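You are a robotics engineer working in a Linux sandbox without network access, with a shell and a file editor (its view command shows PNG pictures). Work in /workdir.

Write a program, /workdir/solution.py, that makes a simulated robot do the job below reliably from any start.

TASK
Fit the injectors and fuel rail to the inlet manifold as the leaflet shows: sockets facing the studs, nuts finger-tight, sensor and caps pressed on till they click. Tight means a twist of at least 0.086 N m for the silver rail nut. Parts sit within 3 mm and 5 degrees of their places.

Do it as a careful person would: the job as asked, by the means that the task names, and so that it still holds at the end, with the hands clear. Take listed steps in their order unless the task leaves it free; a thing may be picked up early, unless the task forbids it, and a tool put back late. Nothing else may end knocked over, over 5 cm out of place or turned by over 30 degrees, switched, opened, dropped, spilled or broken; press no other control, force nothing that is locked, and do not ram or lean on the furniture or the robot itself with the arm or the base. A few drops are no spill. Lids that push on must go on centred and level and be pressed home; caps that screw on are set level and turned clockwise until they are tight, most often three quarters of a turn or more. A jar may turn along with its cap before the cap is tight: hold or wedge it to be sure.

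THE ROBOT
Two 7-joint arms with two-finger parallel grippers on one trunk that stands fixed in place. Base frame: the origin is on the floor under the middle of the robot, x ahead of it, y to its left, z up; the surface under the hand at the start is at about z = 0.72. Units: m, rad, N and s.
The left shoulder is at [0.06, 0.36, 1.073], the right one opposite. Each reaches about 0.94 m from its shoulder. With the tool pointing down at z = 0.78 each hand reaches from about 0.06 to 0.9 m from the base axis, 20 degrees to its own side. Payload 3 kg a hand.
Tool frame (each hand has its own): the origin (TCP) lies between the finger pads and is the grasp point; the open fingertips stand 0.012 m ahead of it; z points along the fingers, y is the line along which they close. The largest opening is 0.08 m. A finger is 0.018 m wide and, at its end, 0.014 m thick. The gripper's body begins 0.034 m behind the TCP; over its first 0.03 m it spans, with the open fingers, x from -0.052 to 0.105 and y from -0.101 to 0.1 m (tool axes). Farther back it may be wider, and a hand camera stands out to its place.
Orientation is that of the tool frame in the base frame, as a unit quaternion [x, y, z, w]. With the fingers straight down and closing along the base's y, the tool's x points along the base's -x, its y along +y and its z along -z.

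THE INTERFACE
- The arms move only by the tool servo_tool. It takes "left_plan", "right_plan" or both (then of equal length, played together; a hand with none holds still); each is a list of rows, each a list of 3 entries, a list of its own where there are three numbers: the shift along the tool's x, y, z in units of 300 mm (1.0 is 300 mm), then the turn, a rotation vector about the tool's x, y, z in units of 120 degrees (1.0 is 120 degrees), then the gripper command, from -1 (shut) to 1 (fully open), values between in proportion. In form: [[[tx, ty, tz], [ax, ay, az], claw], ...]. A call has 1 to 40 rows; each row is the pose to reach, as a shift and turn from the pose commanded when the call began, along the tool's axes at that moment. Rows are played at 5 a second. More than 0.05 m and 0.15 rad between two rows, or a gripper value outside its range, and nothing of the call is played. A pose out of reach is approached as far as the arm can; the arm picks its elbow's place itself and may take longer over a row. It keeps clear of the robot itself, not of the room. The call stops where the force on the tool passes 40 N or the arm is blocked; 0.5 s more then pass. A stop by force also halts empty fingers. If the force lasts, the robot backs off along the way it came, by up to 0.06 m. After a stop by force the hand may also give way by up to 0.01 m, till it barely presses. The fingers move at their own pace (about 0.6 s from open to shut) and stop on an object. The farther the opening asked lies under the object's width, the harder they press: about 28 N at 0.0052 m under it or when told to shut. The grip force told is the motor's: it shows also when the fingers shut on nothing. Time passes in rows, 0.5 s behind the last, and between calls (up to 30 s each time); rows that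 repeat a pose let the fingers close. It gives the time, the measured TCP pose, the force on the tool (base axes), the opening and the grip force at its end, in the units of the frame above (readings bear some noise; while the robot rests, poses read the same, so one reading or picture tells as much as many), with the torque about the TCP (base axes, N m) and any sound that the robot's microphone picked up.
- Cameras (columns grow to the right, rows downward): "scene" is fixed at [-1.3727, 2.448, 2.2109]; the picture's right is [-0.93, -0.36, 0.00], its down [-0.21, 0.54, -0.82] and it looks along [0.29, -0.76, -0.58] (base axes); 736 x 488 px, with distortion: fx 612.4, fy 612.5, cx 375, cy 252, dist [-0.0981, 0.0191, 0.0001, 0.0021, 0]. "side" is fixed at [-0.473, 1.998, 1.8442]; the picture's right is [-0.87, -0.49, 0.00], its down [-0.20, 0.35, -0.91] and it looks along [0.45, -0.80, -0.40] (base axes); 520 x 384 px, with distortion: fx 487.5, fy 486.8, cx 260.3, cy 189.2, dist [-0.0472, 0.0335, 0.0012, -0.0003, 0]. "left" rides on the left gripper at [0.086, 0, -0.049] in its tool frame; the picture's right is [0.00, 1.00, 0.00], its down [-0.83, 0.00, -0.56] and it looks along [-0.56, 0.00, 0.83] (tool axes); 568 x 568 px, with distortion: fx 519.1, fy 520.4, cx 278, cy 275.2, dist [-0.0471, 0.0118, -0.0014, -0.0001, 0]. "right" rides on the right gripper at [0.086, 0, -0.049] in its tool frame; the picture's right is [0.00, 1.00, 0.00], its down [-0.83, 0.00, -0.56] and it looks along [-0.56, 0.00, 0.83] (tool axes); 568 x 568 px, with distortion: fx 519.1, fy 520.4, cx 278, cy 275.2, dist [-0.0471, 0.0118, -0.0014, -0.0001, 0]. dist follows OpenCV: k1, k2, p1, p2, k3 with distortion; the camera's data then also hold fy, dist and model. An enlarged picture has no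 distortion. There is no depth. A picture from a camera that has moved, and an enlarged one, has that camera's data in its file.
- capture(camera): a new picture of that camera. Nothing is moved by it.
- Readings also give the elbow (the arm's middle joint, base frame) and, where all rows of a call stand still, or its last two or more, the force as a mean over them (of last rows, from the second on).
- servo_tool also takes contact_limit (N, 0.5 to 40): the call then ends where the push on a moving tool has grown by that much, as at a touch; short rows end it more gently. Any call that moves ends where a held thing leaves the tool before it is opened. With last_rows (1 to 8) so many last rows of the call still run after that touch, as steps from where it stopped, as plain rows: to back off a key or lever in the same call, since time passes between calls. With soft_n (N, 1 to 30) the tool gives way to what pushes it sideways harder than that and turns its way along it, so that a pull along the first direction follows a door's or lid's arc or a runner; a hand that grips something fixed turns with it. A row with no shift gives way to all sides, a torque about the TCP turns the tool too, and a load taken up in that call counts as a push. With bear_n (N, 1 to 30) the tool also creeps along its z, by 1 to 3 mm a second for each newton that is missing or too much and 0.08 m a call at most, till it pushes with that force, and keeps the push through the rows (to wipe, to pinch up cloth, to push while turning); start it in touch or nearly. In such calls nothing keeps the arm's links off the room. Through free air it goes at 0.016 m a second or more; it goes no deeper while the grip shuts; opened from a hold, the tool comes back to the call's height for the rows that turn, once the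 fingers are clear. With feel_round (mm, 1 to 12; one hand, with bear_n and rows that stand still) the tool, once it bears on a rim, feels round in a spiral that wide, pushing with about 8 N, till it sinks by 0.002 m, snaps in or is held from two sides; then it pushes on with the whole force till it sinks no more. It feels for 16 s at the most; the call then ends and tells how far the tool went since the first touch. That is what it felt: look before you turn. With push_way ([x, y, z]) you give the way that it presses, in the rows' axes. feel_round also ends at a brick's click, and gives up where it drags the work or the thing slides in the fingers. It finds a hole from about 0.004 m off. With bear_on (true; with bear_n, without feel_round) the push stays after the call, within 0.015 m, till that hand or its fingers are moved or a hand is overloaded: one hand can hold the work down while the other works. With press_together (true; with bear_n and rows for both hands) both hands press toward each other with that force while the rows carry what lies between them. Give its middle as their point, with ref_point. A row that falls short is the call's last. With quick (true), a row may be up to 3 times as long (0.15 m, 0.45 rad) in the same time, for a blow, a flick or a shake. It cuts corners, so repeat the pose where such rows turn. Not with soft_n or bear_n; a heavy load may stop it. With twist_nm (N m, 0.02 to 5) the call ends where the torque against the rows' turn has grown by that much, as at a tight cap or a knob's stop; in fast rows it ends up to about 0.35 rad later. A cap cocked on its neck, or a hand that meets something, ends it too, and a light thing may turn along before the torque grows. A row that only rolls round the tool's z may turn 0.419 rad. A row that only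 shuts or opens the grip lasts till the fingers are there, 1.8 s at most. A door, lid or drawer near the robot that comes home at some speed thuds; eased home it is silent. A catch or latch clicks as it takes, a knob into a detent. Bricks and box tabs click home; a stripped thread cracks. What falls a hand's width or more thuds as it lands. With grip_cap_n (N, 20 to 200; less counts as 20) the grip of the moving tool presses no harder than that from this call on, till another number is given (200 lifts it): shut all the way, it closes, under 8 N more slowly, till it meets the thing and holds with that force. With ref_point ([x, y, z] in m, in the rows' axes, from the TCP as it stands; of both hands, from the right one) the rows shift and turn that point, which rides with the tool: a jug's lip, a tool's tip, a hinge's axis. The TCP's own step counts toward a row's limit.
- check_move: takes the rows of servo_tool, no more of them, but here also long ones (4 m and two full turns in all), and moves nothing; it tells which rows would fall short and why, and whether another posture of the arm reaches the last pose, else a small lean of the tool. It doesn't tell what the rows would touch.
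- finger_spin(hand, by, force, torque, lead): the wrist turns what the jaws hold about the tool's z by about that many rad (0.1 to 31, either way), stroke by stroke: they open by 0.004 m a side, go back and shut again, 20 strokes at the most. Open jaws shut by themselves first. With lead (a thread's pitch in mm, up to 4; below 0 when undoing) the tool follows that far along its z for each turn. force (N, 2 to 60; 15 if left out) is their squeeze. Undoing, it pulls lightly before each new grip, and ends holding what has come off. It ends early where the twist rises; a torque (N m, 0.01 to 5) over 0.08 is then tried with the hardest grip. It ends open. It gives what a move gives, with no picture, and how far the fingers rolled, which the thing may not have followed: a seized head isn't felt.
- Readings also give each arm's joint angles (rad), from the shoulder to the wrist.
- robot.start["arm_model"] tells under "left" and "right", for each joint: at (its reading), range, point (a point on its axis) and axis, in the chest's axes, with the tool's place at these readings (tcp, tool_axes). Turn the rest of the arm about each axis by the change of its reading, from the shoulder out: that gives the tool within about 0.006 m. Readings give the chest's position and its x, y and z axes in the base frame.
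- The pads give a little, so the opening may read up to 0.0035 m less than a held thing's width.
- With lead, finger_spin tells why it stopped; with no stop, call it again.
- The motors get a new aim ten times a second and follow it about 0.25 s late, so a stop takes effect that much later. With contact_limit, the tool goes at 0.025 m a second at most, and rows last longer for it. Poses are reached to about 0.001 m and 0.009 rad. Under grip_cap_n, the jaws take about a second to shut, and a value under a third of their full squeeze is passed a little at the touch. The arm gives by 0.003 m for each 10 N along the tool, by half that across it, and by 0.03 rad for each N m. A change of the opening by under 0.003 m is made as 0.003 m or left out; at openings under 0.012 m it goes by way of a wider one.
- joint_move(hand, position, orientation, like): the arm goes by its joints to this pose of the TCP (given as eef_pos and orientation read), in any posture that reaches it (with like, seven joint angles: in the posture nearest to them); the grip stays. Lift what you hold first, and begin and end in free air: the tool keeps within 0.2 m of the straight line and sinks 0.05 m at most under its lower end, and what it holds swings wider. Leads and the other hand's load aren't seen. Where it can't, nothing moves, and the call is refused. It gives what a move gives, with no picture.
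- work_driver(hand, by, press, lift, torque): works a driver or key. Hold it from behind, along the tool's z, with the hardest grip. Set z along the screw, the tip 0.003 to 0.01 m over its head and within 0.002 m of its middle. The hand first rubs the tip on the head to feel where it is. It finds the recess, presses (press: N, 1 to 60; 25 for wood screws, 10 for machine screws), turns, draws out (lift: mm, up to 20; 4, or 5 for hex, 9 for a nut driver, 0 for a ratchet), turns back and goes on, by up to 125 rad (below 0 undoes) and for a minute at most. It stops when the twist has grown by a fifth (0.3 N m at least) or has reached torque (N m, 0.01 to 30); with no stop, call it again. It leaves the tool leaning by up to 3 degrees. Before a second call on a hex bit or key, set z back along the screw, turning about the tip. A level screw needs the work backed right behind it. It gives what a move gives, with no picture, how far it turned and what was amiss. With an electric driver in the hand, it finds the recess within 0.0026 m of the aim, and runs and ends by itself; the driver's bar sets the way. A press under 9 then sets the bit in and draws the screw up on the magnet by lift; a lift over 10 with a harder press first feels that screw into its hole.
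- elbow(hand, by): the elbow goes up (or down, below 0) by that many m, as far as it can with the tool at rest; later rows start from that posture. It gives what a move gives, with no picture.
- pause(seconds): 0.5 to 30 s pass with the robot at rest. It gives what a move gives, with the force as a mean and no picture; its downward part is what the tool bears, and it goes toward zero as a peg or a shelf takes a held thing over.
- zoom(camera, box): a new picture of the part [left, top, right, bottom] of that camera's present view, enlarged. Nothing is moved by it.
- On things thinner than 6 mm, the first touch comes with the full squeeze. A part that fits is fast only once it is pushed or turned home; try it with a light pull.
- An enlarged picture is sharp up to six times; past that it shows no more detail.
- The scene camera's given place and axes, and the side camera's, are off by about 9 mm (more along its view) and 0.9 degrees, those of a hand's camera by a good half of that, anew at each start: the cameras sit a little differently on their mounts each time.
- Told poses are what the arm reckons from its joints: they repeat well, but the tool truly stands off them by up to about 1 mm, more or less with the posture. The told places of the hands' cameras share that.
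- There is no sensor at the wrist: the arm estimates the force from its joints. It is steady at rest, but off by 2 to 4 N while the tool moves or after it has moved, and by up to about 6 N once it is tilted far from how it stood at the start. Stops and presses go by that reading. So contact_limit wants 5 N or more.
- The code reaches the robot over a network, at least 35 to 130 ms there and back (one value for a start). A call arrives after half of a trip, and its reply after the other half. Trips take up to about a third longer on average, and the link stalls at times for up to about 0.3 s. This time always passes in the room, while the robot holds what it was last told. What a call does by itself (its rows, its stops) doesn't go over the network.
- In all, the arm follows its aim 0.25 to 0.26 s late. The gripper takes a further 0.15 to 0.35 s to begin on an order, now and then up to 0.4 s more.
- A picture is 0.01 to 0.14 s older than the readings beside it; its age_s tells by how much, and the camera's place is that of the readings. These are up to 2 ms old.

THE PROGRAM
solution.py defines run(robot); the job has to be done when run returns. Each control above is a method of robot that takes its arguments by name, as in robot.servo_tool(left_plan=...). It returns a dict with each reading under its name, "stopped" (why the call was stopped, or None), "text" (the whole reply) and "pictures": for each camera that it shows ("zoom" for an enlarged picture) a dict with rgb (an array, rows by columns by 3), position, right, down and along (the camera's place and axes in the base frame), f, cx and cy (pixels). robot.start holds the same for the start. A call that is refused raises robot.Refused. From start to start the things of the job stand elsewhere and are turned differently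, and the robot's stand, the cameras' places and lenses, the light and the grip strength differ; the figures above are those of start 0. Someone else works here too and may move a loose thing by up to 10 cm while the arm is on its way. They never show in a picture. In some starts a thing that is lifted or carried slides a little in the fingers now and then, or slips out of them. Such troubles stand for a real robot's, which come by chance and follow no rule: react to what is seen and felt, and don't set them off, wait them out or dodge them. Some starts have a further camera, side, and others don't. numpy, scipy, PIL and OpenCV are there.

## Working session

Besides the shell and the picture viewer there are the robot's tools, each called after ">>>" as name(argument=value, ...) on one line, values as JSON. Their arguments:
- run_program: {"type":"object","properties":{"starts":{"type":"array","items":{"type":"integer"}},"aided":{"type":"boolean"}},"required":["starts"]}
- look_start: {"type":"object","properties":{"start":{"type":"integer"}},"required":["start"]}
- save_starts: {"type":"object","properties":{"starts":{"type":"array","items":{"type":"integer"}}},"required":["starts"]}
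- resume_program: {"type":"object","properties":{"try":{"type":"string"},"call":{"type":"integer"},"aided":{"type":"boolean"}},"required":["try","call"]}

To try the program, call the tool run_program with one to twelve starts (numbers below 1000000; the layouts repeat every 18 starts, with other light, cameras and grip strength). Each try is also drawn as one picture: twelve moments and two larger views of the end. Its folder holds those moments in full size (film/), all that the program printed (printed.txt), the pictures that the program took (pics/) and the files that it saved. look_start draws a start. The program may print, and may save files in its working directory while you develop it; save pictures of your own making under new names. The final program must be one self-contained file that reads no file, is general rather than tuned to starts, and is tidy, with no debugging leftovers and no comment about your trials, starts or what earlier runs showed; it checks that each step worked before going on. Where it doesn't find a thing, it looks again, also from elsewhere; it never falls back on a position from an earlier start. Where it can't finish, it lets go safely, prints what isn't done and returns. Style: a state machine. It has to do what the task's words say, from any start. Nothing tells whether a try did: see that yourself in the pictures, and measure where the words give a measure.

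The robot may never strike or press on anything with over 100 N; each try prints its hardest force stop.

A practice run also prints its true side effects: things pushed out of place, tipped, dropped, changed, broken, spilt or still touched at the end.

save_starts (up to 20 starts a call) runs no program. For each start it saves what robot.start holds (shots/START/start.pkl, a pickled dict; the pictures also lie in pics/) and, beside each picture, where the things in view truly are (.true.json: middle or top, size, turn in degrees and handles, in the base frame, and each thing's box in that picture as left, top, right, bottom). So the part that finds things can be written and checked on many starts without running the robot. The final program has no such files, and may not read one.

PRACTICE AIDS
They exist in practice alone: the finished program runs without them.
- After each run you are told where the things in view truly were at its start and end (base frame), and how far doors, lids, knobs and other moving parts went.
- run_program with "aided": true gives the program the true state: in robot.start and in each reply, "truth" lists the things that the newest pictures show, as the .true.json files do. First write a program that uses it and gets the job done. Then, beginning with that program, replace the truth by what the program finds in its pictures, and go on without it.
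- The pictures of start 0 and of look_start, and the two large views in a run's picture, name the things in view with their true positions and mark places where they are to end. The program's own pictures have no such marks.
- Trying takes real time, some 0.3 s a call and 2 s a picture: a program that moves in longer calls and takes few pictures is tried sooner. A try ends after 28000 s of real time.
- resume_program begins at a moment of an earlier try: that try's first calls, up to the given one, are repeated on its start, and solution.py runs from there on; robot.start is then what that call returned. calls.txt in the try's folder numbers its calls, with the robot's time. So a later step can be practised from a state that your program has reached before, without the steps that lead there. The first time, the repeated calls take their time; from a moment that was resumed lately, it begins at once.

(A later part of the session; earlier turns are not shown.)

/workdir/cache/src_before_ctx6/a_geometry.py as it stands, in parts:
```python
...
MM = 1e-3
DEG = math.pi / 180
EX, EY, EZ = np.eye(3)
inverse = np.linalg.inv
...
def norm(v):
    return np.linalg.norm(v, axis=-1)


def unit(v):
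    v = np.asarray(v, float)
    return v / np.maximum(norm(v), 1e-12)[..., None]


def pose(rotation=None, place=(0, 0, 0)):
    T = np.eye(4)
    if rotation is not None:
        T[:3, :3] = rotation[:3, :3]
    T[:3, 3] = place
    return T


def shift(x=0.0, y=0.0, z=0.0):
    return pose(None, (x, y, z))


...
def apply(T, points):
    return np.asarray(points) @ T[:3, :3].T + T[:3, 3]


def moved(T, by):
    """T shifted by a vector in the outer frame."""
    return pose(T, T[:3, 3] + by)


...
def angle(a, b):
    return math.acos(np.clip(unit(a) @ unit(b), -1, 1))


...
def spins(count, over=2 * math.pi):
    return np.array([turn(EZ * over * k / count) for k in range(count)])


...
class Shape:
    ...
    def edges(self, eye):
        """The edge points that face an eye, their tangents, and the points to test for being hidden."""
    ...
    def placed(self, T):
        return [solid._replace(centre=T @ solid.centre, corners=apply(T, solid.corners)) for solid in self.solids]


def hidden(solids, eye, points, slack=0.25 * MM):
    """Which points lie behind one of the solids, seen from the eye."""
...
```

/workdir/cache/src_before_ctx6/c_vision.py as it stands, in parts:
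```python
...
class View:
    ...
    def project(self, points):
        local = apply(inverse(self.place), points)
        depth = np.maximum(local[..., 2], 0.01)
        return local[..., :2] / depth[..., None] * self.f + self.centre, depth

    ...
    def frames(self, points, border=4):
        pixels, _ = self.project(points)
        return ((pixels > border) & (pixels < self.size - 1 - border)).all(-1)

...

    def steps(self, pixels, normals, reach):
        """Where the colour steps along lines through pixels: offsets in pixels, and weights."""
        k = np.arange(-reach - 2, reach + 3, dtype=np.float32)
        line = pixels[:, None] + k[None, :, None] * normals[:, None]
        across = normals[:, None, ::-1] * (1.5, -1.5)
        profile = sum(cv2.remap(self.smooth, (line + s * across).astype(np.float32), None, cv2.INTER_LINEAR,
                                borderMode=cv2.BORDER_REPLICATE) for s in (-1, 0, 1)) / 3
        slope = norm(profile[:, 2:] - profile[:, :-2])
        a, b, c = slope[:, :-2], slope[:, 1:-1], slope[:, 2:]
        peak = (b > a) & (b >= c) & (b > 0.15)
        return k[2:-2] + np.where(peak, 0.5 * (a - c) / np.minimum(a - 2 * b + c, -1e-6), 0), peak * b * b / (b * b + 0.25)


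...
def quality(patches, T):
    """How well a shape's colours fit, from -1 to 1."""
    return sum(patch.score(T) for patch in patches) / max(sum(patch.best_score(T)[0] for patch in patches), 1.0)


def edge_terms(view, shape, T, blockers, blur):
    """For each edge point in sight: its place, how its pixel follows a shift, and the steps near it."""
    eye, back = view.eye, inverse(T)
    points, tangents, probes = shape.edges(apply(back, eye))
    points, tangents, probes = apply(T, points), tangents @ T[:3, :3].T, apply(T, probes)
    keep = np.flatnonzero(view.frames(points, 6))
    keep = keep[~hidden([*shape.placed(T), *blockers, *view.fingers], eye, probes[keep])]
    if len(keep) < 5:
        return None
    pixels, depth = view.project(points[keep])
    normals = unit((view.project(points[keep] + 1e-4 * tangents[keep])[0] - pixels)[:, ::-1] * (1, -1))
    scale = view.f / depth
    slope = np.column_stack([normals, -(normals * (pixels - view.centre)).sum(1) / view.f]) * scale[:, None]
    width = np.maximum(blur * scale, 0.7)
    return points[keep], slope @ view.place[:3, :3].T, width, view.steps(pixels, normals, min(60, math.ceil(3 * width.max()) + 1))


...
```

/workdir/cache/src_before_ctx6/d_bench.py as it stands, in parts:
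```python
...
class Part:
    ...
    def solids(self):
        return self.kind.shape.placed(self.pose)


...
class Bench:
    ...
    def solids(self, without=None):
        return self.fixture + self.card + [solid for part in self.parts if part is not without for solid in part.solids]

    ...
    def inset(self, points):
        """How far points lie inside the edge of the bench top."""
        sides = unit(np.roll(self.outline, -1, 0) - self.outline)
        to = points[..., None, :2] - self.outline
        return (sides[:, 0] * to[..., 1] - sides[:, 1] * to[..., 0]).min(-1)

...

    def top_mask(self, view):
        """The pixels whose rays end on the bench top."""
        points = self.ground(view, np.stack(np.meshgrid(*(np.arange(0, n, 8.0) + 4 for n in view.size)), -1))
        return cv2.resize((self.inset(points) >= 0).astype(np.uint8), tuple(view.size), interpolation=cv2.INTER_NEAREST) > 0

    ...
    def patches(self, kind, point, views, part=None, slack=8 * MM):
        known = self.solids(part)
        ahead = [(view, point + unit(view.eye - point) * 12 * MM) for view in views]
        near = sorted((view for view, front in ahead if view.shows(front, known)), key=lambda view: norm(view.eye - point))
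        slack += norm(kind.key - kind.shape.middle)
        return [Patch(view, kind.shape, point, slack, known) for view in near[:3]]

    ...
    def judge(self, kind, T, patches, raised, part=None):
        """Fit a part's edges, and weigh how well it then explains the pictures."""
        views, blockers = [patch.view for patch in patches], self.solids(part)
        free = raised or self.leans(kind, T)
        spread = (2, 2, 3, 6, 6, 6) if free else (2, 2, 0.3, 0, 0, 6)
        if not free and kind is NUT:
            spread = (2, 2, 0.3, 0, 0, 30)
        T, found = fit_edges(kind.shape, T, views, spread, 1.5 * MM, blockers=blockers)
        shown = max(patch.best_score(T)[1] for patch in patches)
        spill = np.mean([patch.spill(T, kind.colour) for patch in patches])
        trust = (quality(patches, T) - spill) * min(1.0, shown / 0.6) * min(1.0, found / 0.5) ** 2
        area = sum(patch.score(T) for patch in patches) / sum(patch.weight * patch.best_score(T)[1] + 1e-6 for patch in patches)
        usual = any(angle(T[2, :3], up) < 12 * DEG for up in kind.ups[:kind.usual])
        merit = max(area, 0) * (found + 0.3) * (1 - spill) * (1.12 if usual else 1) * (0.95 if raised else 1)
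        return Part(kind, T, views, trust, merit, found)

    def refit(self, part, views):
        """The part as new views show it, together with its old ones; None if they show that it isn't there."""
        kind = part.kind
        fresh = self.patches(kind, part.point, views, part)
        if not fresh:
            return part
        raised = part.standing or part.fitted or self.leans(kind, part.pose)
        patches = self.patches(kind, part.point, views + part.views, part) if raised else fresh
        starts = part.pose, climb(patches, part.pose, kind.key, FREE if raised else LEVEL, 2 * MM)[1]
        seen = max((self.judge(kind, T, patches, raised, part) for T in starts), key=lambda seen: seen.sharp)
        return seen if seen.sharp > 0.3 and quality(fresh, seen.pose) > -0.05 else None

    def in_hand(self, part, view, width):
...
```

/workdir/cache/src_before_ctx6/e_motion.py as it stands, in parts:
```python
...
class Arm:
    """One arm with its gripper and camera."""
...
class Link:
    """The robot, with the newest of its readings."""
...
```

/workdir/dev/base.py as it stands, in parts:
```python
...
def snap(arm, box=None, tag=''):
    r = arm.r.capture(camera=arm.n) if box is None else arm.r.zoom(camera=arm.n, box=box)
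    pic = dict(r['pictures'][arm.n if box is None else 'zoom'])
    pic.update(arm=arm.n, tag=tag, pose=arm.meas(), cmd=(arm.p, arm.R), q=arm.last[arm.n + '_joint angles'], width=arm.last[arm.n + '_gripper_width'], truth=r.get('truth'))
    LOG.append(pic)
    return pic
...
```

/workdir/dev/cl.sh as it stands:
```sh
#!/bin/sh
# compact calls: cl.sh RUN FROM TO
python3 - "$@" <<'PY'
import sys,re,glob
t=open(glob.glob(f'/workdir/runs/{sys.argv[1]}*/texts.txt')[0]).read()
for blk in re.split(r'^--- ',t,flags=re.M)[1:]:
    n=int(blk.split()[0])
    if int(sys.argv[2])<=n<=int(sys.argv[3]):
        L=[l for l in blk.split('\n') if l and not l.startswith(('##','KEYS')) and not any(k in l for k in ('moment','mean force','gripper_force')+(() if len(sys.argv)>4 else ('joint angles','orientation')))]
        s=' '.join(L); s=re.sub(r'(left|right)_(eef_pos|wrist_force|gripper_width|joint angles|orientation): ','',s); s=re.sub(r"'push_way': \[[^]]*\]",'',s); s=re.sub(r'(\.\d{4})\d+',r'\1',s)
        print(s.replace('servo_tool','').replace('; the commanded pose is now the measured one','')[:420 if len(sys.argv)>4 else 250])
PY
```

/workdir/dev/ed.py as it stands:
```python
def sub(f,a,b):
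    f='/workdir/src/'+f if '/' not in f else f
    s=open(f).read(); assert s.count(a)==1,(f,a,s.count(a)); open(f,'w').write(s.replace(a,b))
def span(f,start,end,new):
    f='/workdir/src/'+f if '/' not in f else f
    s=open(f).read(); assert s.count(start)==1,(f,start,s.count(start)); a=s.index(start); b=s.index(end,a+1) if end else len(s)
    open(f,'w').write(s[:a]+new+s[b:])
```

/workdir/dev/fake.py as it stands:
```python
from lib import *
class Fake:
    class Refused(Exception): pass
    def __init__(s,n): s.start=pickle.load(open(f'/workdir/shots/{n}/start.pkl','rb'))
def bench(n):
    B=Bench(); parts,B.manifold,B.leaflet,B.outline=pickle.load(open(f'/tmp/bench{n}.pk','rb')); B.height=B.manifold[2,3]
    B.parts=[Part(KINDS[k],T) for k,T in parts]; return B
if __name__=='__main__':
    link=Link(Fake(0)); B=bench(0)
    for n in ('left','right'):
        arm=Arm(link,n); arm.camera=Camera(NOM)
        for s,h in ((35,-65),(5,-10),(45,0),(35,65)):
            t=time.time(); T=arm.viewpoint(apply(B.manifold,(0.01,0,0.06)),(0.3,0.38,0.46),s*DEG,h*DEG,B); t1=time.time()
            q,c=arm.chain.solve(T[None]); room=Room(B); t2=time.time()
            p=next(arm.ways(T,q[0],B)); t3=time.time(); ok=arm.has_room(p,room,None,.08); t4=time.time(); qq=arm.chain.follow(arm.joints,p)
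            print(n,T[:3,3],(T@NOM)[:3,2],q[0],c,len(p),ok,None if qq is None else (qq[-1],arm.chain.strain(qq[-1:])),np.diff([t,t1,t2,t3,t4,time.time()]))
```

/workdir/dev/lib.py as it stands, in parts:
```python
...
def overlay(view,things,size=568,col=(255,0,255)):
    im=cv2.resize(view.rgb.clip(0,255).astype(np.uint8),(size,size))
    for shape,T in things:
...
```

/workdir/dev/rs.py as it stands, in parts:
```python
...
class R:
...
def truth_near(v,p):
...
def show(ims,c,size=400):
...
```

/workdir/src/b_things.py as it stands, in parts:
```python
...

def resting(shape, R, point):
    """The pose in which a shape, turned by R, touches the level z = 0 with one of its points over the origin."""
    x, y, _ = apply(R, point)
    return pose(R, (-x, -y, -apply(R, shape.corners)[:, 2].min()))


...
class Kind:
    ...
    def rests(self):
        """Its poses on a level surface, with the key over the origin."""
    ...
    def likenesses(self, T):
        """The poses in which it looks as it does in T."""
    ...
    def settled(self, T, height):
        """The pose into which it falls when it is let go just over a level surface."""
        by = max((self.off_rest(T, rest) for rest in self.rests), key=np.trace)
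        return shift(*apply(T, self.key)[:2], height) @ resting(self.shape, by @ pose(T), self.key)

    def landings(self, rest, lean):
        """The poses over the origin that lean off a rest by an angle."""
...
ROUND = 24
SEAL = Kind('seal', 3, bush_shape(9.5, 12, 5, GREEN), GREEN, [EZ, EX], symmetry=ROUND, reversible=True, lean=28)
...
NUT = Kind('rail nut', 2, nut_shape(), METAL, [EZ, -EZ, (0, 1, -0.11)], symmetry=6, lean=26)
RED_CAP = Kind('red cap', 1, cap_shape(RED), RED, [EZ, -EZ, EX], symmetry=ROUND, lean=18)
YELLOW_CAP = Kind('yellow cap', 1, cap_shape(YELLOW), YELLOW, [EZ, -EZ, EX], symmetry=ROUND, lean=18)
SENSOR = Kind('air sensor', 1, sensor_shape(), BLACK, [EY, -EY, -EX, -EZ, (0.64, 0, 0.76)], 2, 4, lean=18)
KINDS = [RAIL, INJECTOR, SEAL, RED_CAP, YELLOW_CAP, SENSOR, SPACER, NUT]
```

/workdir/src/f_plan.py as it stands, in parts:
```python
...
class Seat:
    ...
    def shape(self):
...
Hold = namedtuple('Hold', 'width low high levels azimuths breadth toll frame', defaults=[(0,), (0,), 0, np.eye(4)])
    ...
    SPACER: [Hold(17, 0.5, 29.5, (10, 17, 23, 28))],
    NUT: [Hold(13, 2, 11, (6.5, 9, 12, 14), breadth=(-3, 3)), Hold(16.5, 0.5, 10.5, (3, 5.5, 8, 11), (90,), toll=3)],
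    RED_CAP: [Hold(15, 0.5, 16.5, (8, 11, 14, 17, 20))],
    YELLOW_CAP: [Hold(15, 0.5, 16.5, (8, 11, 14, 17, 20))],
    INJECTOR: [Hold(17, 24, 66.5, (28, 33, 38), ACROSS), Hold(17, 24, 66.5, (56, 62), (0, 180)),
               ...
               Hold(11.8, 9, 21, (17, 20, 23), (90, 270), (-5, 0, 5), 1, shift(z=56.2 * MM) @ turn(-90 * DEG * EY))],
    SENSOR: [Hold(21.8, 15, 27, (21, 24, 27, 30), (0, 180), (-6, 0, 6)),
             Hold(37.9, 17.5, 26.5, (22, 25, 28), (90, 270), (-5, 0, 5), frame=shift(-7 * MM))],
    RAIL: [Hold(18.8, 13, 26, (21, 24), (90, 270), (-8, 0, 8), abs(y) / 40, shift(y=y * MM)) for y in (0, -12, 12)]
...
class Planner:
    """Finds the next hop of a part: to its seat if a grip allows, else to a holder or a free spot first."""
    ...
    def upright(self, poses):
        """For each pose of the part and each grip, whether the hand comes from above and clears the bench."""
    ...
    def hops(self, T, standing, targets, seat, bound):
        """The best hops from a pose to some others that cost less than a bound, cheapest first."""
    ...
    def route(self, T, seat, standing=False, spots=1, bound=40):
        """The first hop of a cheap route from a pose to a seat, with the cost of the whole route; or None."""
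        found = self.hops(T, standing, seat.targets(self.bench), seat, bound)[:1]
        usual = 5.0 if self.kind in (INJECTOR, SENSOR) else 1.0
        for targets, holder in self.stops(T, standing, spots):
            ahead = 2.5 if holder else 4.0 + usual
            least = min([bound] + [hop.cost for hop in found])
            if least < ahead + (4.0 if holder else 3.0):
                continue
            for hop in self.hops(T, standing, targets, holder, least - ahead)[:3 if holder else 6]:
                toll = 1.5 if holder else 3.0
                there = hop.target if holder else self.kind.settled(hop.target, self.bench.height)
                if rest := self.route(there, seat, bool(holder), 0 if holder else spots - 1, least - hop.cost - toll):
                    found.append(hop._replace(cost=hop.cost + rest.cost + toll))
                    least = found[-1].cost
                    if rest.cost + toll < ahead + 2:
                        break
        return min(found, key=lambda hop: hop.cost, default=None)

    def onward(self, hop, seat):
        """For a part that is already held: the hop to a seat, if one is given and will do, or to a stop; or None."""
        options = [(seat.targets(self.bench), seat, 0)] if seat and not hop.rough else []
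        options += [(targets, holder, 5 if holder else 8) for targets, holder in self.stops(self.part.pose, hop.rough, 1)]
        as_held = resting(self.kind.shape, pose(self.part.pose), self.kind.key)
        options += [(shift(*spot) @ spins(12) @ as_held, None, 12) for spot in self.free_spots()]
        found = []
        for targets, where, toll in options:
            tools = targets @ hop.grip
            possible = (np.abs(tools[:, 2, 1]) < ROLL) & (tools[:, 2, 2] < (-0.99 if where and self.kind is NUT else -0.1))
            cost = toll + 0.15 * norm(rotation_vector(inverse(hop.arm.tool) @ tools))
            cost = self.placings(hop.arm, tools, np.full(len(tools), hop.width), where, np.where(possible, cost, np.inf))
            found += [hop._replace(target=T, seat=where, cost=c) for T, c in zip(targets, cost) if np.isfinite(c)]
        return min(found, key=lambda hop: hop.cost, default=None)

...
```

```bash
cd /workdir; cat > /tmp/e.py <<'E'
from ed import *
sub('f_plan.py',"RED_CAP: [Hold(15, 0.5, 16.5, (8, 11, 14, 17, 20))]","RED_CAP: [Hold(15, 0.5, 16.5, (2, 5, 8, 11, 14, 17, 20))]")
sub('f_plan.py',"YELLOW_CAP: [Hold(15, 0.5, 16.5, (8, 11, 14, 17, 20))]","YELLOW_CAP: [Hold(15, 0.5, 16.5, (2, 5, 8, 11, 14, 17, 20))]")
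sub('f_plan.py',"(3, 5.5, 8, 11), (90,), toll=3)","(-1, 1, 3, 5.5, 8, 11), (90,), toll=3)")
sub('f_plan.py',"(21, 24, 27, 30), (0, 180)","(15, 18, 21, 24, 27, 30), (0, 180)")
sub('f_plan.py',"(22, 25, 28), (90, 270)","(16, 19, 22, 25, 28), (90, 270)")
E
./py /tmp/e.py; cd dev; time python3 t_lie.py "seal spacer rail nut red cap yellow cap air sensor"
```

```text
seal [1. 0. 0.] 2s l SEAT c9.7 th70 pick20 tip14
seal [1. 0. 0.] 1s r SEAT c9.1 th70 pick20 tip14
red cap [-0. -0. -1.] 0s NONE
red cap [-0. -0. -1.] 0s NONE
red cap [1. 0. 0.] 0s l SEAT c7.7 th70 pick20 tip10
red cap [1. 0. 0.] 1s r SEAT c7.0 th70 pick20 tip10
yellow cap [-0. -0. -1.] 0s NONE
yellow cap [-0. -0. -1.] 0s NONE
yellow cap [1. 0. 0.] 0s l SEAT c7.9 th70 pick20 tip13
yellow cap [1. 0. 0.] 1s r SEAT c8.1 th70 pick20 tip13
air sensor [-1. -0. -0.] 1s l holder(35, 405) c8.1 th63 pick27 tip25 | l SEAT c2.6 th0 pick0 tip18
air sensor [-1. -0. -0.] 0s NONE
air sensor [-0. -0. -1.] 0s NONE
air sensor [-0. -0. -1.] 0s NONE
air sensor [0.64 0.   0.76] 0s l SEAT c3.0 th0 pick40 tip18
air sensor [0.64 0.   0.76] 0s r SEAT c3.3 th0 pick40 tip18
spacer [1. 0. 0.] 0s l SEAT c5.6 th63 pick27 tip16
spacer [1. 0. 0.] 0s r SEAT c6.2 th63 pick27 tip16
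rail nut [-0. -0. -1.] 0s NONE
rail nut [-0. -0. -1.] 0s NONE
rail nut [ 0.    1.   -0.11] 1s l spot[0.51 0.33] c12.2 th70 pick26 tip7 | l SEAT c2.2 th0 pick0 tip3
rail nut [ 0.    1.   -0.11] 1s r spot[ 0.54 -0.3 ] c11.8 th70 pick26 tip7 | r SEAT c2.1 th0 pick0 tip3
real	0m10.984s
user	0m16.209s
sys	0m0.325s
```

```bash
cd /workdir; cat > /tmp/a.py <<'E'
from fake import *
link=Link(Fake(1)); arms=[Arm(link,s) for s in ('left','right')]
for kind,a,b in ((RED_CAP,1,2),(NUT,1,2),(NUT,2,0),(SENSOR,3,0),(SENSOR,3,2),(SENSOR,2,0),(SEAL,1,0),(RED_CAP,2,0)):
    B=bench(1); B.parts=[]; part=Part(kind,shift(.5,.33,B.height)@kind.rests[a]); B.parts.append(part); P=Planner(B,arms,part); G=P.grips
    for lean in (kind.lean,kind.lean+8):
        targets=shift(.52,.3,B.height)@kind.landings(kind.rests[b],lean*DEG)
        cp=P.upright(kind.likenesses(part.pose)).any(0); cl=P.upright(targets).any(0); th=np.degrees(np.arccos(np.clip(-G.tools[:,2,2],-1,1))).round()*np.sign(G.tools[:,2,0]+1e-9)
        h=P.hops(part.pose,False,targets,None,40)
        print(kind.name,a,b,lean,len(th),'pick',np.unique(th[cp]),'place',np.unique(th[cl]),'both',(cp&cl).sum(),G.costs[cp&cl].min(initial=99).round(1),[round(x.cost,1) for x in h[:2]])
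E
./py /tmp/a.py
```

```text
red cap 1 2 18 510 pick [-155. -135.  155.  180.] place [-105.  -90.  -80.  -70.  -63.  -48.   48.   63.   70.   80.   90.  105.] both 0 99.0 []
red cap 1 2 26 510 pick [-155. -135.  155.  180.] place [-90. -80. -70. -63. -48.  48.  63.  70.  80.  90. 105.] both 0 99.0 []
rail nut 1 2 26 724 pick [-135.  180.] place [-90. -80. -70. -63. -48.  48.  63.  70.  80.  90.] both 0 99.0 []
rail nut 1 2 34 724 pick [-135.  180.] place [-90. -80. -70. -63. -48.  48.  63.  70.  80.  90. 105.] both 0 99.0 []
rail nut 2 0 26 724 pick [-120. -105.  -90.  -80.  -70.  -63.   63.   70.   80.   90.  105.  120.  135.] place [-48. -36. -24. -12.   0.  12.  24.  36.  48.  63.  70.  80.] both 4 3.7 [np.float64(7.2), np.float64(7.3)]
rail nut 2 0 34 724 pick [-120. -105.  -90.  -80.  -70.  -63.   63.   70.   80.   90.  105.  120.  135.] place [-70. -63. -48. -36. -24. -12.   0.  12.  24.  36.  48.  63.  70.  80.] both 11 3.7 [np.float64(6.4), np.float64(6.7)]
air sensor 3 0 18 1864 pick [-155. -135.  155.  180.] place [-105.  -90.  -80.  -70.  -63.  -48.   48.   63.   70.   80.   90.  105.  120.] both 0 99.0 []
air sensor 3 0 26 1864 pick [-155. -135.  155.  180.] place [-90. -80. -70. -63. -48. -36. -24. -12.  36.  48.  63.  70.  80.  90. 105. 120.] both 0 99.0 []
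air sensor 3 2 18 1864 pick [-155. -135.  155.  180.] place [-105.  -90.  -80.  -70.  -63.  -48.   48.   63.   70.   80.   90.  105.  120.] both 0 99.0 []
air sensor 3 2 26 1864 pick [-155. -135.  155.  180.] place [-90. -80. -70. -63. -48. -36. -24. -12.  36.  48.  63.  70.  80.  90. 105. 120.] both 0 99.0 []
air sensor 2 0 18 1864 pick [-120. -105.  -90.  -80.  -70.  -63.  -48.   63.   70.   80.   90.  105.  120.  135.] place [-105.  -90.  -80.  -70.  -63.  -48.   48.   63.   70.   80.   90.  105.  120.] both 0 99.0 []
air sensor 2 0 26 1864 pick [-120. -105.  -90.  -80.  -70.  -63.  -48.   63.   70.   80.   90.  105.  120.  135.] place [-90. -80. -70. -63. -48. -36. -24. -12.  36.  48.  63.  70.  80.  90. 105. 120.] both 0 99.0 []
seal 1 0 28 351 pick [-120. -105.  -90.  -80.  -70.  -63.  -48.   63.   70.   80.   90.  105.  120.  135.] place [-63. -48. -36. -24. -12.   0.  12.  24.  36.  48.  63.  70.  80.] both 38 0.5 [np.float64(3.5), np.float64(3.5)]
seal 1 0 36 351 pick [-120. -105.  -90.  -80.  -70.  -63.  -48.   63.   70.   80.   90.  105.  120.  135.] place [-70. -63. -48. -36. -24. -12.   0.  12.  24.  36.  48.  63.  70.  80.  90.] both 66 0.5 [np.float64(2.3), np.float64(2.6)]
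red cap 2 0 18 510 pick [-120. -105.  -90.  -80.  -70.  -63.   63.   70.   80.   90.  105.  120.] place [-48. -36. -24. -12.   0.  12.  24.  36.  48.  63.  70.] both 7 0.6 [np.float64(4.3), np.float64(4.7)]
red cap 2 0 26 510 pick [-120. -105.  -90.  -80.  -70.  -63.   63.   70.   80.   90.  105.  120.] place [-63. -48. -36. -24. -12.   0.  12.  24.  36.  48.  63.  70.  80.] both 16 0.6 [np.float64(3.7), np.float64(4.3)]
```

```bash
cd /workdir; cat > /tmp/e.py <<'E'
from ed import *
sub('b_things.py',"""def resting(shape, R, point):
    \"\"\"The pose in which a shape, turned by R, touches the level z = 0 with one of its points over the origin.\"\"\"
    x, y, _ = apply(R, point)
    return pose(R, (-x, -y, -apply(R, shape.corners)[:, 2].min()))
""","""def resting(shape, T, point):
    \"\"\"The pose in which a shape, turned as in T, touches the level z = 0 with one of its points over the origin.\"\"\"
    x, y, _ = apply(T, point)
    return shift(-x, -y, -apply(T, shape.corners)[:, 2].min()) @ T
""")
sub('b_things.py',"by @ pose(T), self.key)","by @ T, self.key)")
sub('f_plan.py',"resting(self.kind.shape, pose(self.part.pose), self.kind.key)","resting(self.kind.shape, self.part.pose, self.kind.key)")
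E
./py /tmp/e.py; ./py /tmp/a.py | sed 's/pick.*both//'; cd dev; time python3 t_lie.py "seal spacer rail nut red cap yellow cap air sensor"
```

```text
red cap 1 2 18 510  6 0.4 [np.float64(2.8), np.float64(2.8)]
red cap 1 2 26 510  7 0.4 [np.float64(2.3), np.float64(2.5)]
rail nut 1 2 26 724  3 3.8 [np.float64(6.7), np.float64(7.2)]
rail nut 1 2 34 724  3 3.8 [np.float64(6.6), np.float64(6.8)]
rail nut 2 0 26 724  4 3.7 [np.float64(7.2), np.float64(7.3)]
rail nut 2 0 34 724  11 3.7 [np.float64(6.4), np.float64(6.7)]
air sensor 3 0 18 1864  3 1.4 [np.float64(5.1), np.float64(5.1)]
air sensor 3 0 26 1864  3 1.4 [np.float64(4.6), np.float64(4.9)]
air sensor 3 2 18 1864  9 0.6 [np.float64(4.4), np.float64(5.0)]
air sensor 3 2 26 1864  9 0.6 [np.float64(4.0), np.float64(4.7)]
air sensor 2 0 18 1864  0 99.0 []
air sensor 2 0 26 1864  0 99.0 []
seal 1 0 28 351  38 0.5 [np.float64(3.5), np.float64(3.6)]
seal 1 0 36 351  66 0.5 [np.float64(2.4), np.float64(2.6)]
red cap 2 0 18 510  7 0.6 [np.float64(4.3), np.float64(4.7)]
red cap 2 0 26 510  16 0.6 [np.float64(3.7), np.float64(4.3)]
seal [1. 0. 0.] 7s l SEAT c9.7 th70 pick20 tip14
seal [1. 0. 0.] 4s r SEAT c9.1 th70 pick20 tip14
red cap [-0. -0. -1.] 4s l spot[0.51 0.34] c12.6 th135 pick45 tip7 | l SEAT c6.9 th70 pick20 tip10
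red cap [-0. -0. -1.] 5s r spot[ 0.54 -0.31] c12.0 th135 pick45 tip7 | r SEAT c6.1 th70 pick20 tip10
red cap [1. 0. 0.] 0s l SEAT c7.7 th70 pick20 tip10
red cap [1. 0. 0.] 1s r SEAT c7.0 th70 pick20 tip10
yellow cap [-0. -0. -1.] 4s l spot[ 0.53 -0.24] c13.8 th135 pick45 tip5 | r SEAT c6.8 th70 pick20 tip13
yellow cap [-0. -0. -1.] 5s r spot[ 0.54 -0.25] c12.9 th135 pick45 tip7 | r SEAT c6.9 th70 pick20 tip13
yellow cap [1. 0. 0.] 0s l SEAT c7.9 th70 pick20 tip13
yellow cap [1. 0. 0.] 1s r SEAT c8.1 th70 pick20 tip13
air sensor [-1. -0. -0.] 1s l holder(35, 405) c8.1 th63 pick27 tip25 | l SEAT c2.6 th0 pick0 tip18
air sensor [-1. -0. -0.] 3s r spot[ 0.54 -0.32] c14.3 th80 pick10 tip17 | l holder(35, 405) c9.6 th63 pick27 tip25 | l SEAT c2.6 th0 pick0 tip18
air sensor [-0. -0. -1.] 6s l spot[0.48 0.31] c14.5 th135 pick45 tip20 | l holder(35, 405) c8.0 th63 pick27 tip25 | l SEAT c2.3 th0 pick0 tip18
air sensor [-0. -0. -1.] 6s r spot[ 0.55 -0.31] c15.2 th135 pick45 tip21 | l SEAT c7.9 th63 pick27 tip24
air sensor [0.64 0.   0.76] 0s l SEAT c3.0 th0 pick40 tip18
air sensor [0.64 0.   0.76] 0s r SEAT c3.3 th0 pick40 tip18
spacer [1. 0. 0.] 0s l SEAT c5.6 th63 pick27 tip16
spacer [1. 0. 0.] 0s r SEAT c6.2 th63 pick27 tip16
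rail nut [-0. -0. -1.] 37s l spot[0.51 0.32] c21.9 th135 pick45 tip4 | l spot[0.51 0.33] c12.4 th70 pick26 tip7 | l SEAT c2.2 th0 pick0 tip3
rail nut [-0. -0. -1.] 39s r spot[ 0.54 -0.31] c21.3 th135 pick45 tip4 | r spot[ 0.54 -0.24] c11.4 th70 pick26 tip7 | r SEAT c1.9 th0 pick0 tip3
rail nut [ 0.    1.   -0.11] 3s l spot[0.51 0.33] c12.2 th70 pick26 tip7 | l SEAT c2.2 th0 pick0 tip3
rail nut [ 0.    1.   -0.11] 2s r spot[ 0.54 -0.3 ] c11.8 th70 pick26 tip7 | r SEAT c2.1 th0 pick0 tip3
real	2m11.505s
user	3m7.284s
sys	0m0.431s
```

```bash
cd /workdir; cat > /tmp/e.py <<'E'
from ed import *
sub('f_plan.py',"[:3 if holder else 6]:","[:3 if holder or self.kind.symmetry > 1 else 6]:")
sub('c_vision.py',"""    def steps(self, pixels, normals, reach):""","""    def grain(self, blur):
        \"\"\"How strongly and which way the edges run round each pixel, as a vector at twice the angle of their normal.\"\"\"
        u, v = (cv2.Sobel(self.smooth, -1, *order, scale=0.25) for order in ((1, 0), (0, 1)))
        uu, uv, vv = (u * u).sum(-1), (u * v).sum(-1), (v * v).sum(-1)
        return cv2.GaussianBlur(np.dstack([uu - vv, 2 * uv]) / (uu + vv + 0.25)[..., None], (0, 0), blur)

    def steps(self, pixels, normals, reach):""")
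span('c_vision.py',"def edge_terms(","    scale = view.f / depth\n    slope","""def edges_in_sight(view, shape, T, blockers):
    \"\"\"The edge points of a shape that a view shows: their places, pixels, depths and normals in the picture.\"\"\"
    points, tangents, probes = shape.edges(apply(inverse(T), view.eye))
    points, tangents, probes = apply(T, points), tangents @ T[:3, :3].T, apply(T, probes)
    keep = np.flatnonzero(view.frames(points, 6))
    keep = keep[~hidden([*shape.placed(T), *blockers, *view.fingers], view.eye, probes[keep])]
    pixels, depth = view.project(points[keep])
    return points[keep], pixels, depth, unit((view.project(points[keep] + 1e-4 * tangents[keep])[0] - pixels)[:, ::-1] * (1, -1))


def match_edges(shape, poses, views, blockers, reach):
    \"\"\"Each pose shifted on the level to where its edges best meet the pictures', the best first.\"\"\"
    steps = np.arange(-reach, reach, 1.2 * MM)
    shifts, point = np.array(list(itertools.product(steps, steps, [0]))), apply(poses[0], shape.middle)
    scores = np.zeros((len(poses), len(shifts)))
    for view in views:
        pixel, depth = view.project(point)
        grain, moves = view.grain(0.5 * MM * view.f / depth), view.project(point + shifts)[0] - pixel
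        for score, T in zip(scores, poses):
            _, pixels, _, normals = edges_in_sight(view, shape, T, blockers)
            if len(pixels) > 10:
                u, v = normals[::2].T
                found = cv2.remap(grain, (pixels[::2] + moves[:, None]).astype(np.float32), None, cv2.INTER_NEAREST)
                score += (found * np.column_stack([u * u - v * v, 2 * u * v])).sum((1, 2)) / math.sqrt(len(u))
    return [moved(poses[k], shifts[scores[k].argmax()]) for k in np.argsort(-scores.max(1))]


def edge_terms(view, shape, T, blockers, blur):
    \"\"\"For each edge point in sight: its place, how its pixel follows a shift, and the steps near it.\"\"\"
    points, pixels, depth, normals = edges_in_sight(view, shape, T, blockers)
    if len(points) < 5:
        return None
""")
sub('c_vision.py',"    return points[keep], slope @","    return points, slope @")
sub('d_bench.py',"""            spread = (2, 2, 0.3, 0, 0, 30)
""","""            spread = (2, 2, 0.3, 0, 0, 30) if abs(T[2, 2]) > 0.9 else (2, 2, 1, 10, 10, 10)
""")
sub('d_bench.py',"""        return seen if seen.sharp > 0.3 and quality(fresh, seen.pose) > -0.05 else None
""","""        if not raised and (kind.symmetry > 1 or seen.sharp < 0.4):
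            rival = max((self.judge(kind, T, fresh, False, part) for T in self.rivals(part, fresh)), key=lambda rival: rival.sharp)
            seen = rival if rival.sharp > seen.sharp + 0.04 else seen
        return seen if seen.sharp > 0.3 and quality(fresh, seen.pose) > (-0.3 if kind is NUT else -0.05) else None

    def rivals(self, part, patches):
        \"\"\"For each way to rest on the bench, the poses near a part whose edges the pictures bear out best.\"\"\"
        kind, views, known = part.kind, [patch.view for patch in patches], self.solids(part)
        for rest in kind.rests:
            upright = kind.symmetry > 1 and abs(rest[2, 2]) > 0.99
            turns = spins(ROUND // kind.symmetry, 2 * math.pi / kind.symmetry) if upright else spins(ROUND)
            yield from match_edges(kind.shape, shift(*part.point[:2], self.height) @ turns @ rest, views, known, 16 * MM)[:2]
""")
sub('d_bench.py',"""    def top_mask(self, view):
        \"\"\"The pixels whose rays end on the bench top.\"\"\"""","""    def top_mask(self, view):
        \"\"\"The pixels whose rays end well within the bench top.\"\"\"""")
sub('d_bench.py',"(self.inset(points) >= 0)","(self.inset(points) >= 0.02)")
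E
./py /tmp/e.py; cat > dev/t_refit.py <<'E'
from rs import *
# replay every refit of some runs
for run in sys.argv[1:]:
    r=R(run)
    for k,S in enumerate(r.S[:-1]):
        if S['state'] not in('approach','inspect') or r.S[k+1]['pics']==S['pics']: continue
        B=r.bench(k); views=r.V[S['pics']:r.S[k+1]['pics']]
        if S['state']=='approach':
            if S['hop'] is None or S['hop']['part'] is None: continue
            part=B.parts[S['hop']['part']]
        else: part=min([p for p in B.parts if not p.fitted],key=lambda p:norm(views[0].project(p.point)[0]-284))
        if len(sys.argv)==2 or part.kind.symmetry>1:
            t0=time.time(); s=B.refit(part,views); t=truth_near(views[-1],part.point if s is None else s.point)
            if s is None: print(run,k,part.kind.name,'None',t and (t['name'],((t['centre']-part.point)*1e3).round(),t['tilt'])); continue
            e=(apply(s.pose,part.kind.shape.middle)-t['centre'])*1e3; tl=angle(s.pose[:3,2],EZ)/DEG; dt=abs(tl-t['tilt']); dt=min(dt,abs(180-tl-t['tilt'])) if part.kind.reversible else dt
            if norm(e)>1.6 or dt>6 or t['tilt']>5: print(run,k,part.kind.name,'%.1fs'%(time.time()-t0),'sharp %.2f'%s.sharp,e.round(1),'tilt %.0f'%tl,t['tilt'],'WRONG' if dt>10 or norm(e)>2.5 else '',flush=True)
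E
cd dev; time python3 t_refit.py 019_start4 019_start1/ 019_start8 019_start13 2>&1 | head -80
```

```text
019_start4 8 seal 0.6s sharp 0.45 [ 0.9 -0.7  0.5] tilt 90 90 
019_start4 11 seal 0.3s sharp 0.69 [ 0.8 -0.6  0.5] tilt 90 90 
019_start4 23 seal 0.4s sharp 0.56 [-0.1 -1.3  0.7] tilt 14 14 
019_start4 30 seal 0.4s sharp 0.50 [-0.9 -0.1  1.6] tilt 12 13 
019_start4 44 seal 0.4s sharp 0.85 [ 1.4 -1.1 -0.1] tilt 0 0 
019_start4 105 spacer None ('rail spacer', array([-74.,  -8.,   1.]), 0)
019_start4 113 spacer 0.3s sharp 0.47 [-0.4  0.2  0.7] tilt 90 90 
019_start4 120 spacer 0.5s sharp 0.76 [-0.  -1.8  0.5] tilt 90 90 
019_start4 151 rail nut 1.3s sharp 0.36 [-0.8 -0.3  1.3] tilt 96 96 
019_start4 154 rail nut None ('silver rail nut', array([ 263., -105.,   -2.]), 0)
019_start4 157 rail nut 0.9s sharp 0.34 [-0.6 -0.4  1. ] tilt 97 96 
019_start4 160 rail nut None ('silver rail nut', array([265., -96.,  -2.]), 0)
019_start4 163 rail nut 1.3s sharp 0.35 [-0.7 -0.2  0.8] tilt 97 96 
019_start4 171 rail nut 1.0s sharp 0.52 [0.3 0.3 1.3] tilt 99 100 
019_start4 174 rail nut 1.3s sharp 0.51 [0.3 0.2 0.9] tilt 99 100 
019_start4 177 rail nut 0.7s sharp 0.46 [ 0.3 -0.1  1.2] tilt 103 100 
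019_start4 183 rail nut 1.3s sharp 0.52 [-0.6  0.9  1.3] tilt 96 96 
019_start4 186 rail nut 1.3s sharp 0.39 [-0.6  1.   1.3] tilt 95 96 
019_start4 189 rail nut 0.5s sharp 0.55 [ 0.4 -0.1  1.8] tilt 96 96 
019_start4 192 rail nut None ('silver rail nut', array([296., -20.,  -0.]), 96)
019_start4 195 rail nut None ('red valve cap', array([199., -59.,   1.]), 0)
019_start4 198 rail nut 0.5s sharp 0.66 [-1.9  1.2  0.6] tilt 96 96 
019_start4 201 rail nut 0.5s sharp 0.67 [-1.6  1.3  0.1] tilt 96 96 
019_start4 204 rail nut None ('air sensor', array([125., 107.,   4.]), 90)
019_start4 207 rail nut None ('silver rail nut', array([300.,  36.,   2.]), 96)
019_start4 210 rail nut None ('red valve cap', array([201., -60.,   3.]), 0)
019_start4 213 rail nut None ('air sensor', array([123., 106.,   4.]), 90)
019_start4 216 rail nut None ('red valve cap', array([199., -61.,   1.]), 0)
019_start4 219 rail nut None ('red valve cap', array([201., -46.,   3.]), 0)
019_start4 222 rail nut None ('red valve cap', array([202., -63.,   3.]), 0)
019_start4 225 rail nut 0.8s sharp 0.54 [-0.4  0.7  0.9] tilt 96 96 
019_start4 228 rail nut 0.4s sharp 0.46 [-0.1  0.8  0.4] tilt 92 96 
019_start4 231 rail nut 0.8s sharp 0.43 [-0.9  1.   0.3] tilt 93 96 
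019_start4 234 rail nut None ('air sensor', array([125.,  92.,   4.]), 90)
019_start4 237 rail nut None ('air sensor', array([130., 108.,   5.]), 90)
Traceback (most recent call last):
  File "/workdir/dev/t_refit.py", line 4, in <module>
    r=R(run)
  File "/workdir/dev/rs.py", line 4, in __init__
    s.V=loadrun(run); s.S=pickle.load(open(glob.glob(f'/workdir/runs/{run}*/snap.pkl')[0],'rb')); s.run=run
        ~~~~~~~^^^^^
  File "/workdir/dev/pics.py", line 3, in loadrun
    L=pickle.load(open(glob.glob(f'/workdir/runs/{r}*/log.pkl')[0],'rb')); cams={}; V=[]
                       ~~~~~~~~~~~~~~~~~~~~~~~~~~~~~~~~~~~~~~~~^^^
IndexError: list index out of range
real	0m33.231s
user	0m32.893s
sys	0m1.948s
```

```bash
cd /workdir; sed -i "s#runs/{r}\*/log.pkl#runs/{r}/log.pkl#" dev/pics.py; sed -i "s#runs/{run}\*#runs/{run}#g" dev/rs.py; sed -i "s#runs/{sys.argv\[1\]}\*/#runs/{sys.argv[1]}/#" dev/tr.sh dev/cl.sh; cat > /tmp/a.py <<'E'
from rs import *
r=R('019_start4'); ims=[]
for k in (157,186,171):
    S=r.S[k]; B=r.bench(k); views=r.V[S['pics']:r.S[k+1]['pics']]
    part=min([p for p in B.parts if not p.fitted],key=lambda p:norm(views[0].project(p.point)[0]-284))
    s=B.refit(part,views); print(s.sharp,quality(B.patches(NUT,s.point,views,part),s.pose))
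    for v in views[:2]:
        im=overlay(v,[(NUT.shape,s.pose)],1704); c=((v.project(s.point)[0]+.5)*3).astype(int); im=im[max(c[1]-300,0):c[1]+300,max(c[0]-300,0):c[0]+300]; ims.append((255*(im/255)**.6).astype(np.uint8))
show(ims,3,450)
E
./py /tmp/a.py; cd dev;  python3 t_refit.py 019_start1 019_start8 019_start13 019_start3 019_start10 2>&1 | grep -v "seal.*tilt 90 90 $"
```

```text
0.34389337630763167 0.20299633098583025
0.38657495364394834 0.3514807458400466
0.5180925529295448 0.34964661536321096
019_start1 168 red cap 0.2s sharp 0.51 [-0.2 -0.1  0.5] tilt 86 90 
019_start1 171 red cap 0.2s sharp 0.58 [-0.6 -0.1  0.8] tilt 91 90 
019_start1 177 red cap 0.3s sharp 0.56 [-0.7 -0.1  0.3] tilt 90 90 
019_start1 190 yellow cap 0.3s sharp 0.55 [-0.8  0.9  0.3] tilt 180 180 
019_start1 206 yellow cap 0.3s sharp 0.57 [ 0.5 -0.4  0.4] tilt 180 180 
019_start1 222 yellow cap 0.3s sharp 0.57 [-0.5  0.4  0.4] tilt 0 180 WRONG
019_start1 238 yellow cap 0.3s sharp 0.58 [-0.3 -0.6  0.4] tilt 180 180 
019_start1 254 yellow cap 0.3s sharp 0.43 [ 0.2 -0.5  0.3] tilt 0 180 WRONG
019_start8 115 spacer 0.3s sharp 0.80 [ 1.7 -0.2 -0.6] tilt 0 0 
019_start8 180 red cap 0.3s sharp 0.61 [ 0.6  0.4 -0.1] tilt 90 88 
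019_start13 13 seal None ('injector seal', array([ 42., -30.,   1.]), 2)
019_start10 20 seal 0.3s sharp 0.81 [0.2 0.  0.2] tilt 9 9 
```

View /tmp/m.png

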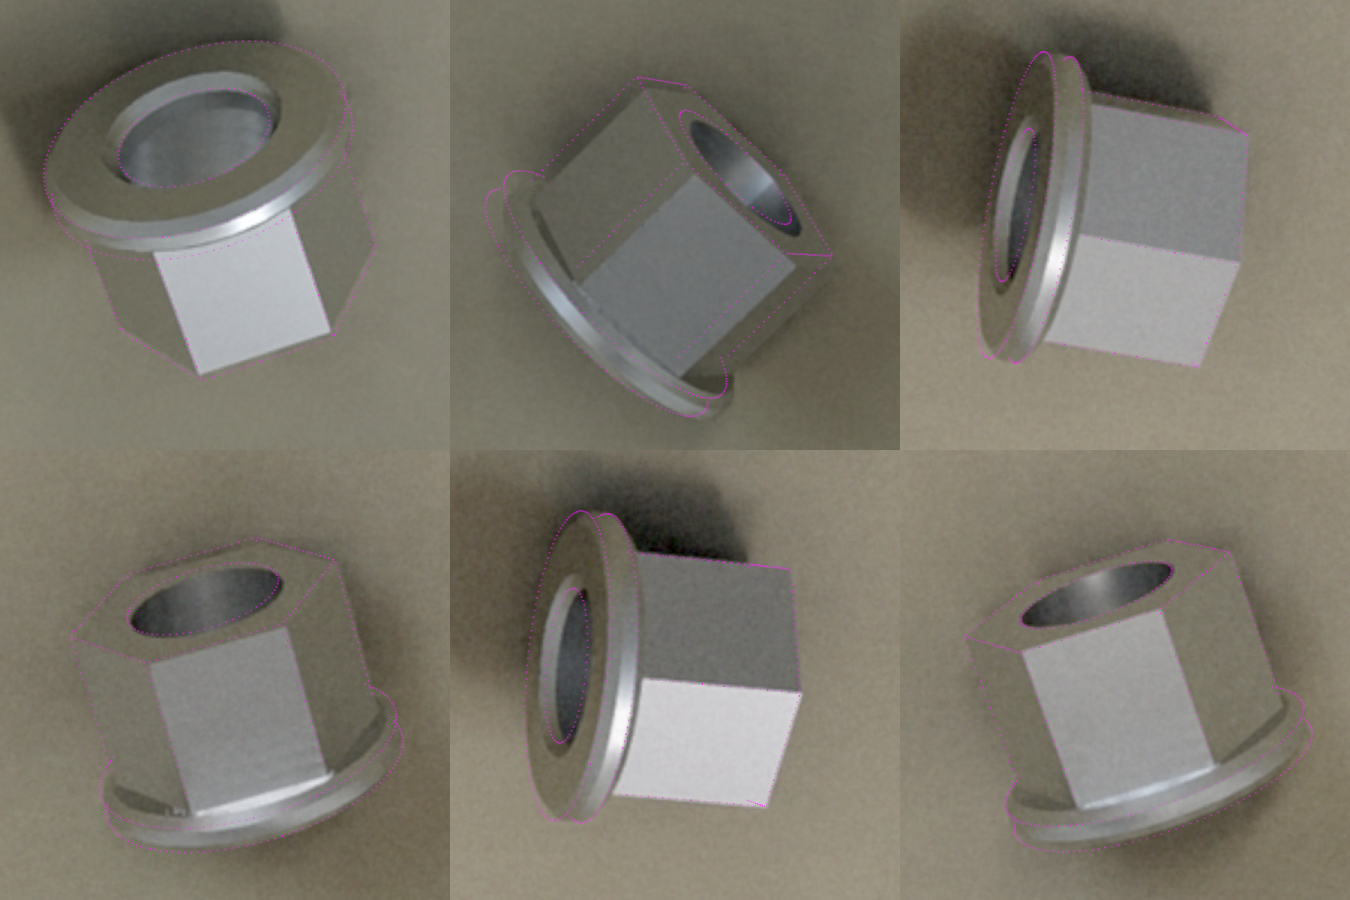

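```bash
cd /workdir; cat > /tmp/a.py <<'E'
from rs import *
import os
disc=np.array([apply(s,(r,0,0)) for s in spins(12) for r in (1,2.5,4,5.3)])*MM
res=[]
for d in sorted(glob.glob('/workdir/runs/01[789]*/snap.pkl')):
    run=d.split('/')[-2]; r=R(run)
    for k,S in enumerate(r.S[:-1]):
        if S['state'] not in('approach','carry') or r.S[k+1]['pics']==S['pics'] or S['hop'] is None or S['hop']['part'] is None: continue
        if KINDS[S['parts'][S['hop']['part']]['kind']] not in (RED_CAP,YELLOW_CAP): continue
        r.bench(k); N=r.S[k+1]
        if N['hop']['part'] is None: continue
        T=N['parts'][N['hop']['part']]['pose']; v=r.V[N['pics']-1]; c=apply(T,(0,0,.0085)); f=unit(v.eye-c)@T[:3,2]
        px=v.project(apply(T,disc+EZ*.017*(f>0)))[0].astype(np.float32); b=cv2.remap(v.tones,px[None],None,cv2.INTER_LINEAR)[0,:,2]
        t=truth_near(v,c); res.append((S['state'],t['tilt']//45,round(float(f),2),round(float(b.std()),3),run,k))
for s in ('approach','carry'):
  for t in (0,1,2,3,4): 
    x=[(a[2],a[3])+((a[4][2:],a[5]) if (t<3 and a[3]>.06) else ()) for a in res if a[0]==s and a[1]==t]
    if x: print(s,t,sorted(x,key=lambda a:a[1]))
E
./py /tmp/a.py
```

```text
approach 0 [(0.91, 0.004), (0.92, 0.005), (0.92, 0.005), (0.91, 0.006), (0.9, 0.006), (0.92, 0.007), (0.9, 0.007), (0.9, 0.008), (0.9, 0.009), (0.92, 0.009), (0.91, 0.009), (0.91, 0.01), (0.82, 0.01), (0.91, 0.01), (0.82, 0.012), (0.79, 0.012), (0.91, 0.012), (0.81, 0.012), (0.8, 0.012), (0.9, 0.013), (0.92, 0.013), (0.79, 0.013), (0.82, 0.014), (0.91, 0.014), (0.81, 0.019), (0.79, 0.021), (0.9, 0.021), (0.92, 0.025), (0.82, 0.026), (0.92, 0.03), (0.81, 0.054)]
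approach 1 [(0.73, 0.026)]
approach 2 [(0.02, 0.138, '9_start1', 171), (-0.26, 0.154, '9_start1', 177)]
approach 4 [(1.0, 0.498), (0.66, 0.504), (0.97, 0.614), (0.97, 0.624), (0.9, 0.7)]
carry 0 [(0.94, 0.048), (0.71, 0.093, '9_start12', 125), (0.54, 0.106, '8_start5', 113), (0.52, 0.107, '7_start49', 110), (0.72, 0.112, '9_start0', 143), (0.71, 0.129, '8_start6', 129), (0.64, 0.136, '7_start40', 137), (0.68, 0.147, '8_start11', 135), (0.61, 0.161, '8_start2', 113), (0.71, 0.161, '9_start12', 132), (0.71, 0.171, '7_start49', 117), (0.58, 0.18, '7_start37', 112), (0.74, 0.186, '7_start39', 123), (0.58, 0.213, '8_start15', 113), (0.57, 0.224, '7_start39', 116), (0.75, 0.235, '8_start15', 120), (0.57, 0.238, '8_start11', 128), (0.73, 0.248, '9_start0', 136), (0.66, 0.262, '9_start8', 189), (0.71, 0.271, '8_start5', 120), (0.5, 0.277, '8_start2', 106), (0.72, 0.308, '8_start6', 122), (0.53, 0.326, '8_start9', 126), (0.74, 0.333, '7_start46', 126), (0.73, 0.338, '8_start9', 133), (0.7, 0.383, '7_start40', 130), (0.75, 0.386, '7_start37', 119), (0.73, 0.428, '7_start46', 119), (-0.6, 0.657, '9_start1', 179)]
carry 2 [(0.01, 0.428, '9_start1', 173)]
carry 3 [(0.75, 0.22), (0.76, 0.268), (0.49, 0.381), (0.89, 0.381), (0.65, 0.433), (0.65, 0.436), (0.75, 0.52), (0.78, 0.527), (0.8, 0.585), (0.89, 0.585)]
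carry 4 [(0.81, 0.244), (0.91, 0.276), (0.67, 0.399), (0.44, 0.427), (0.42, 0.452)]
```

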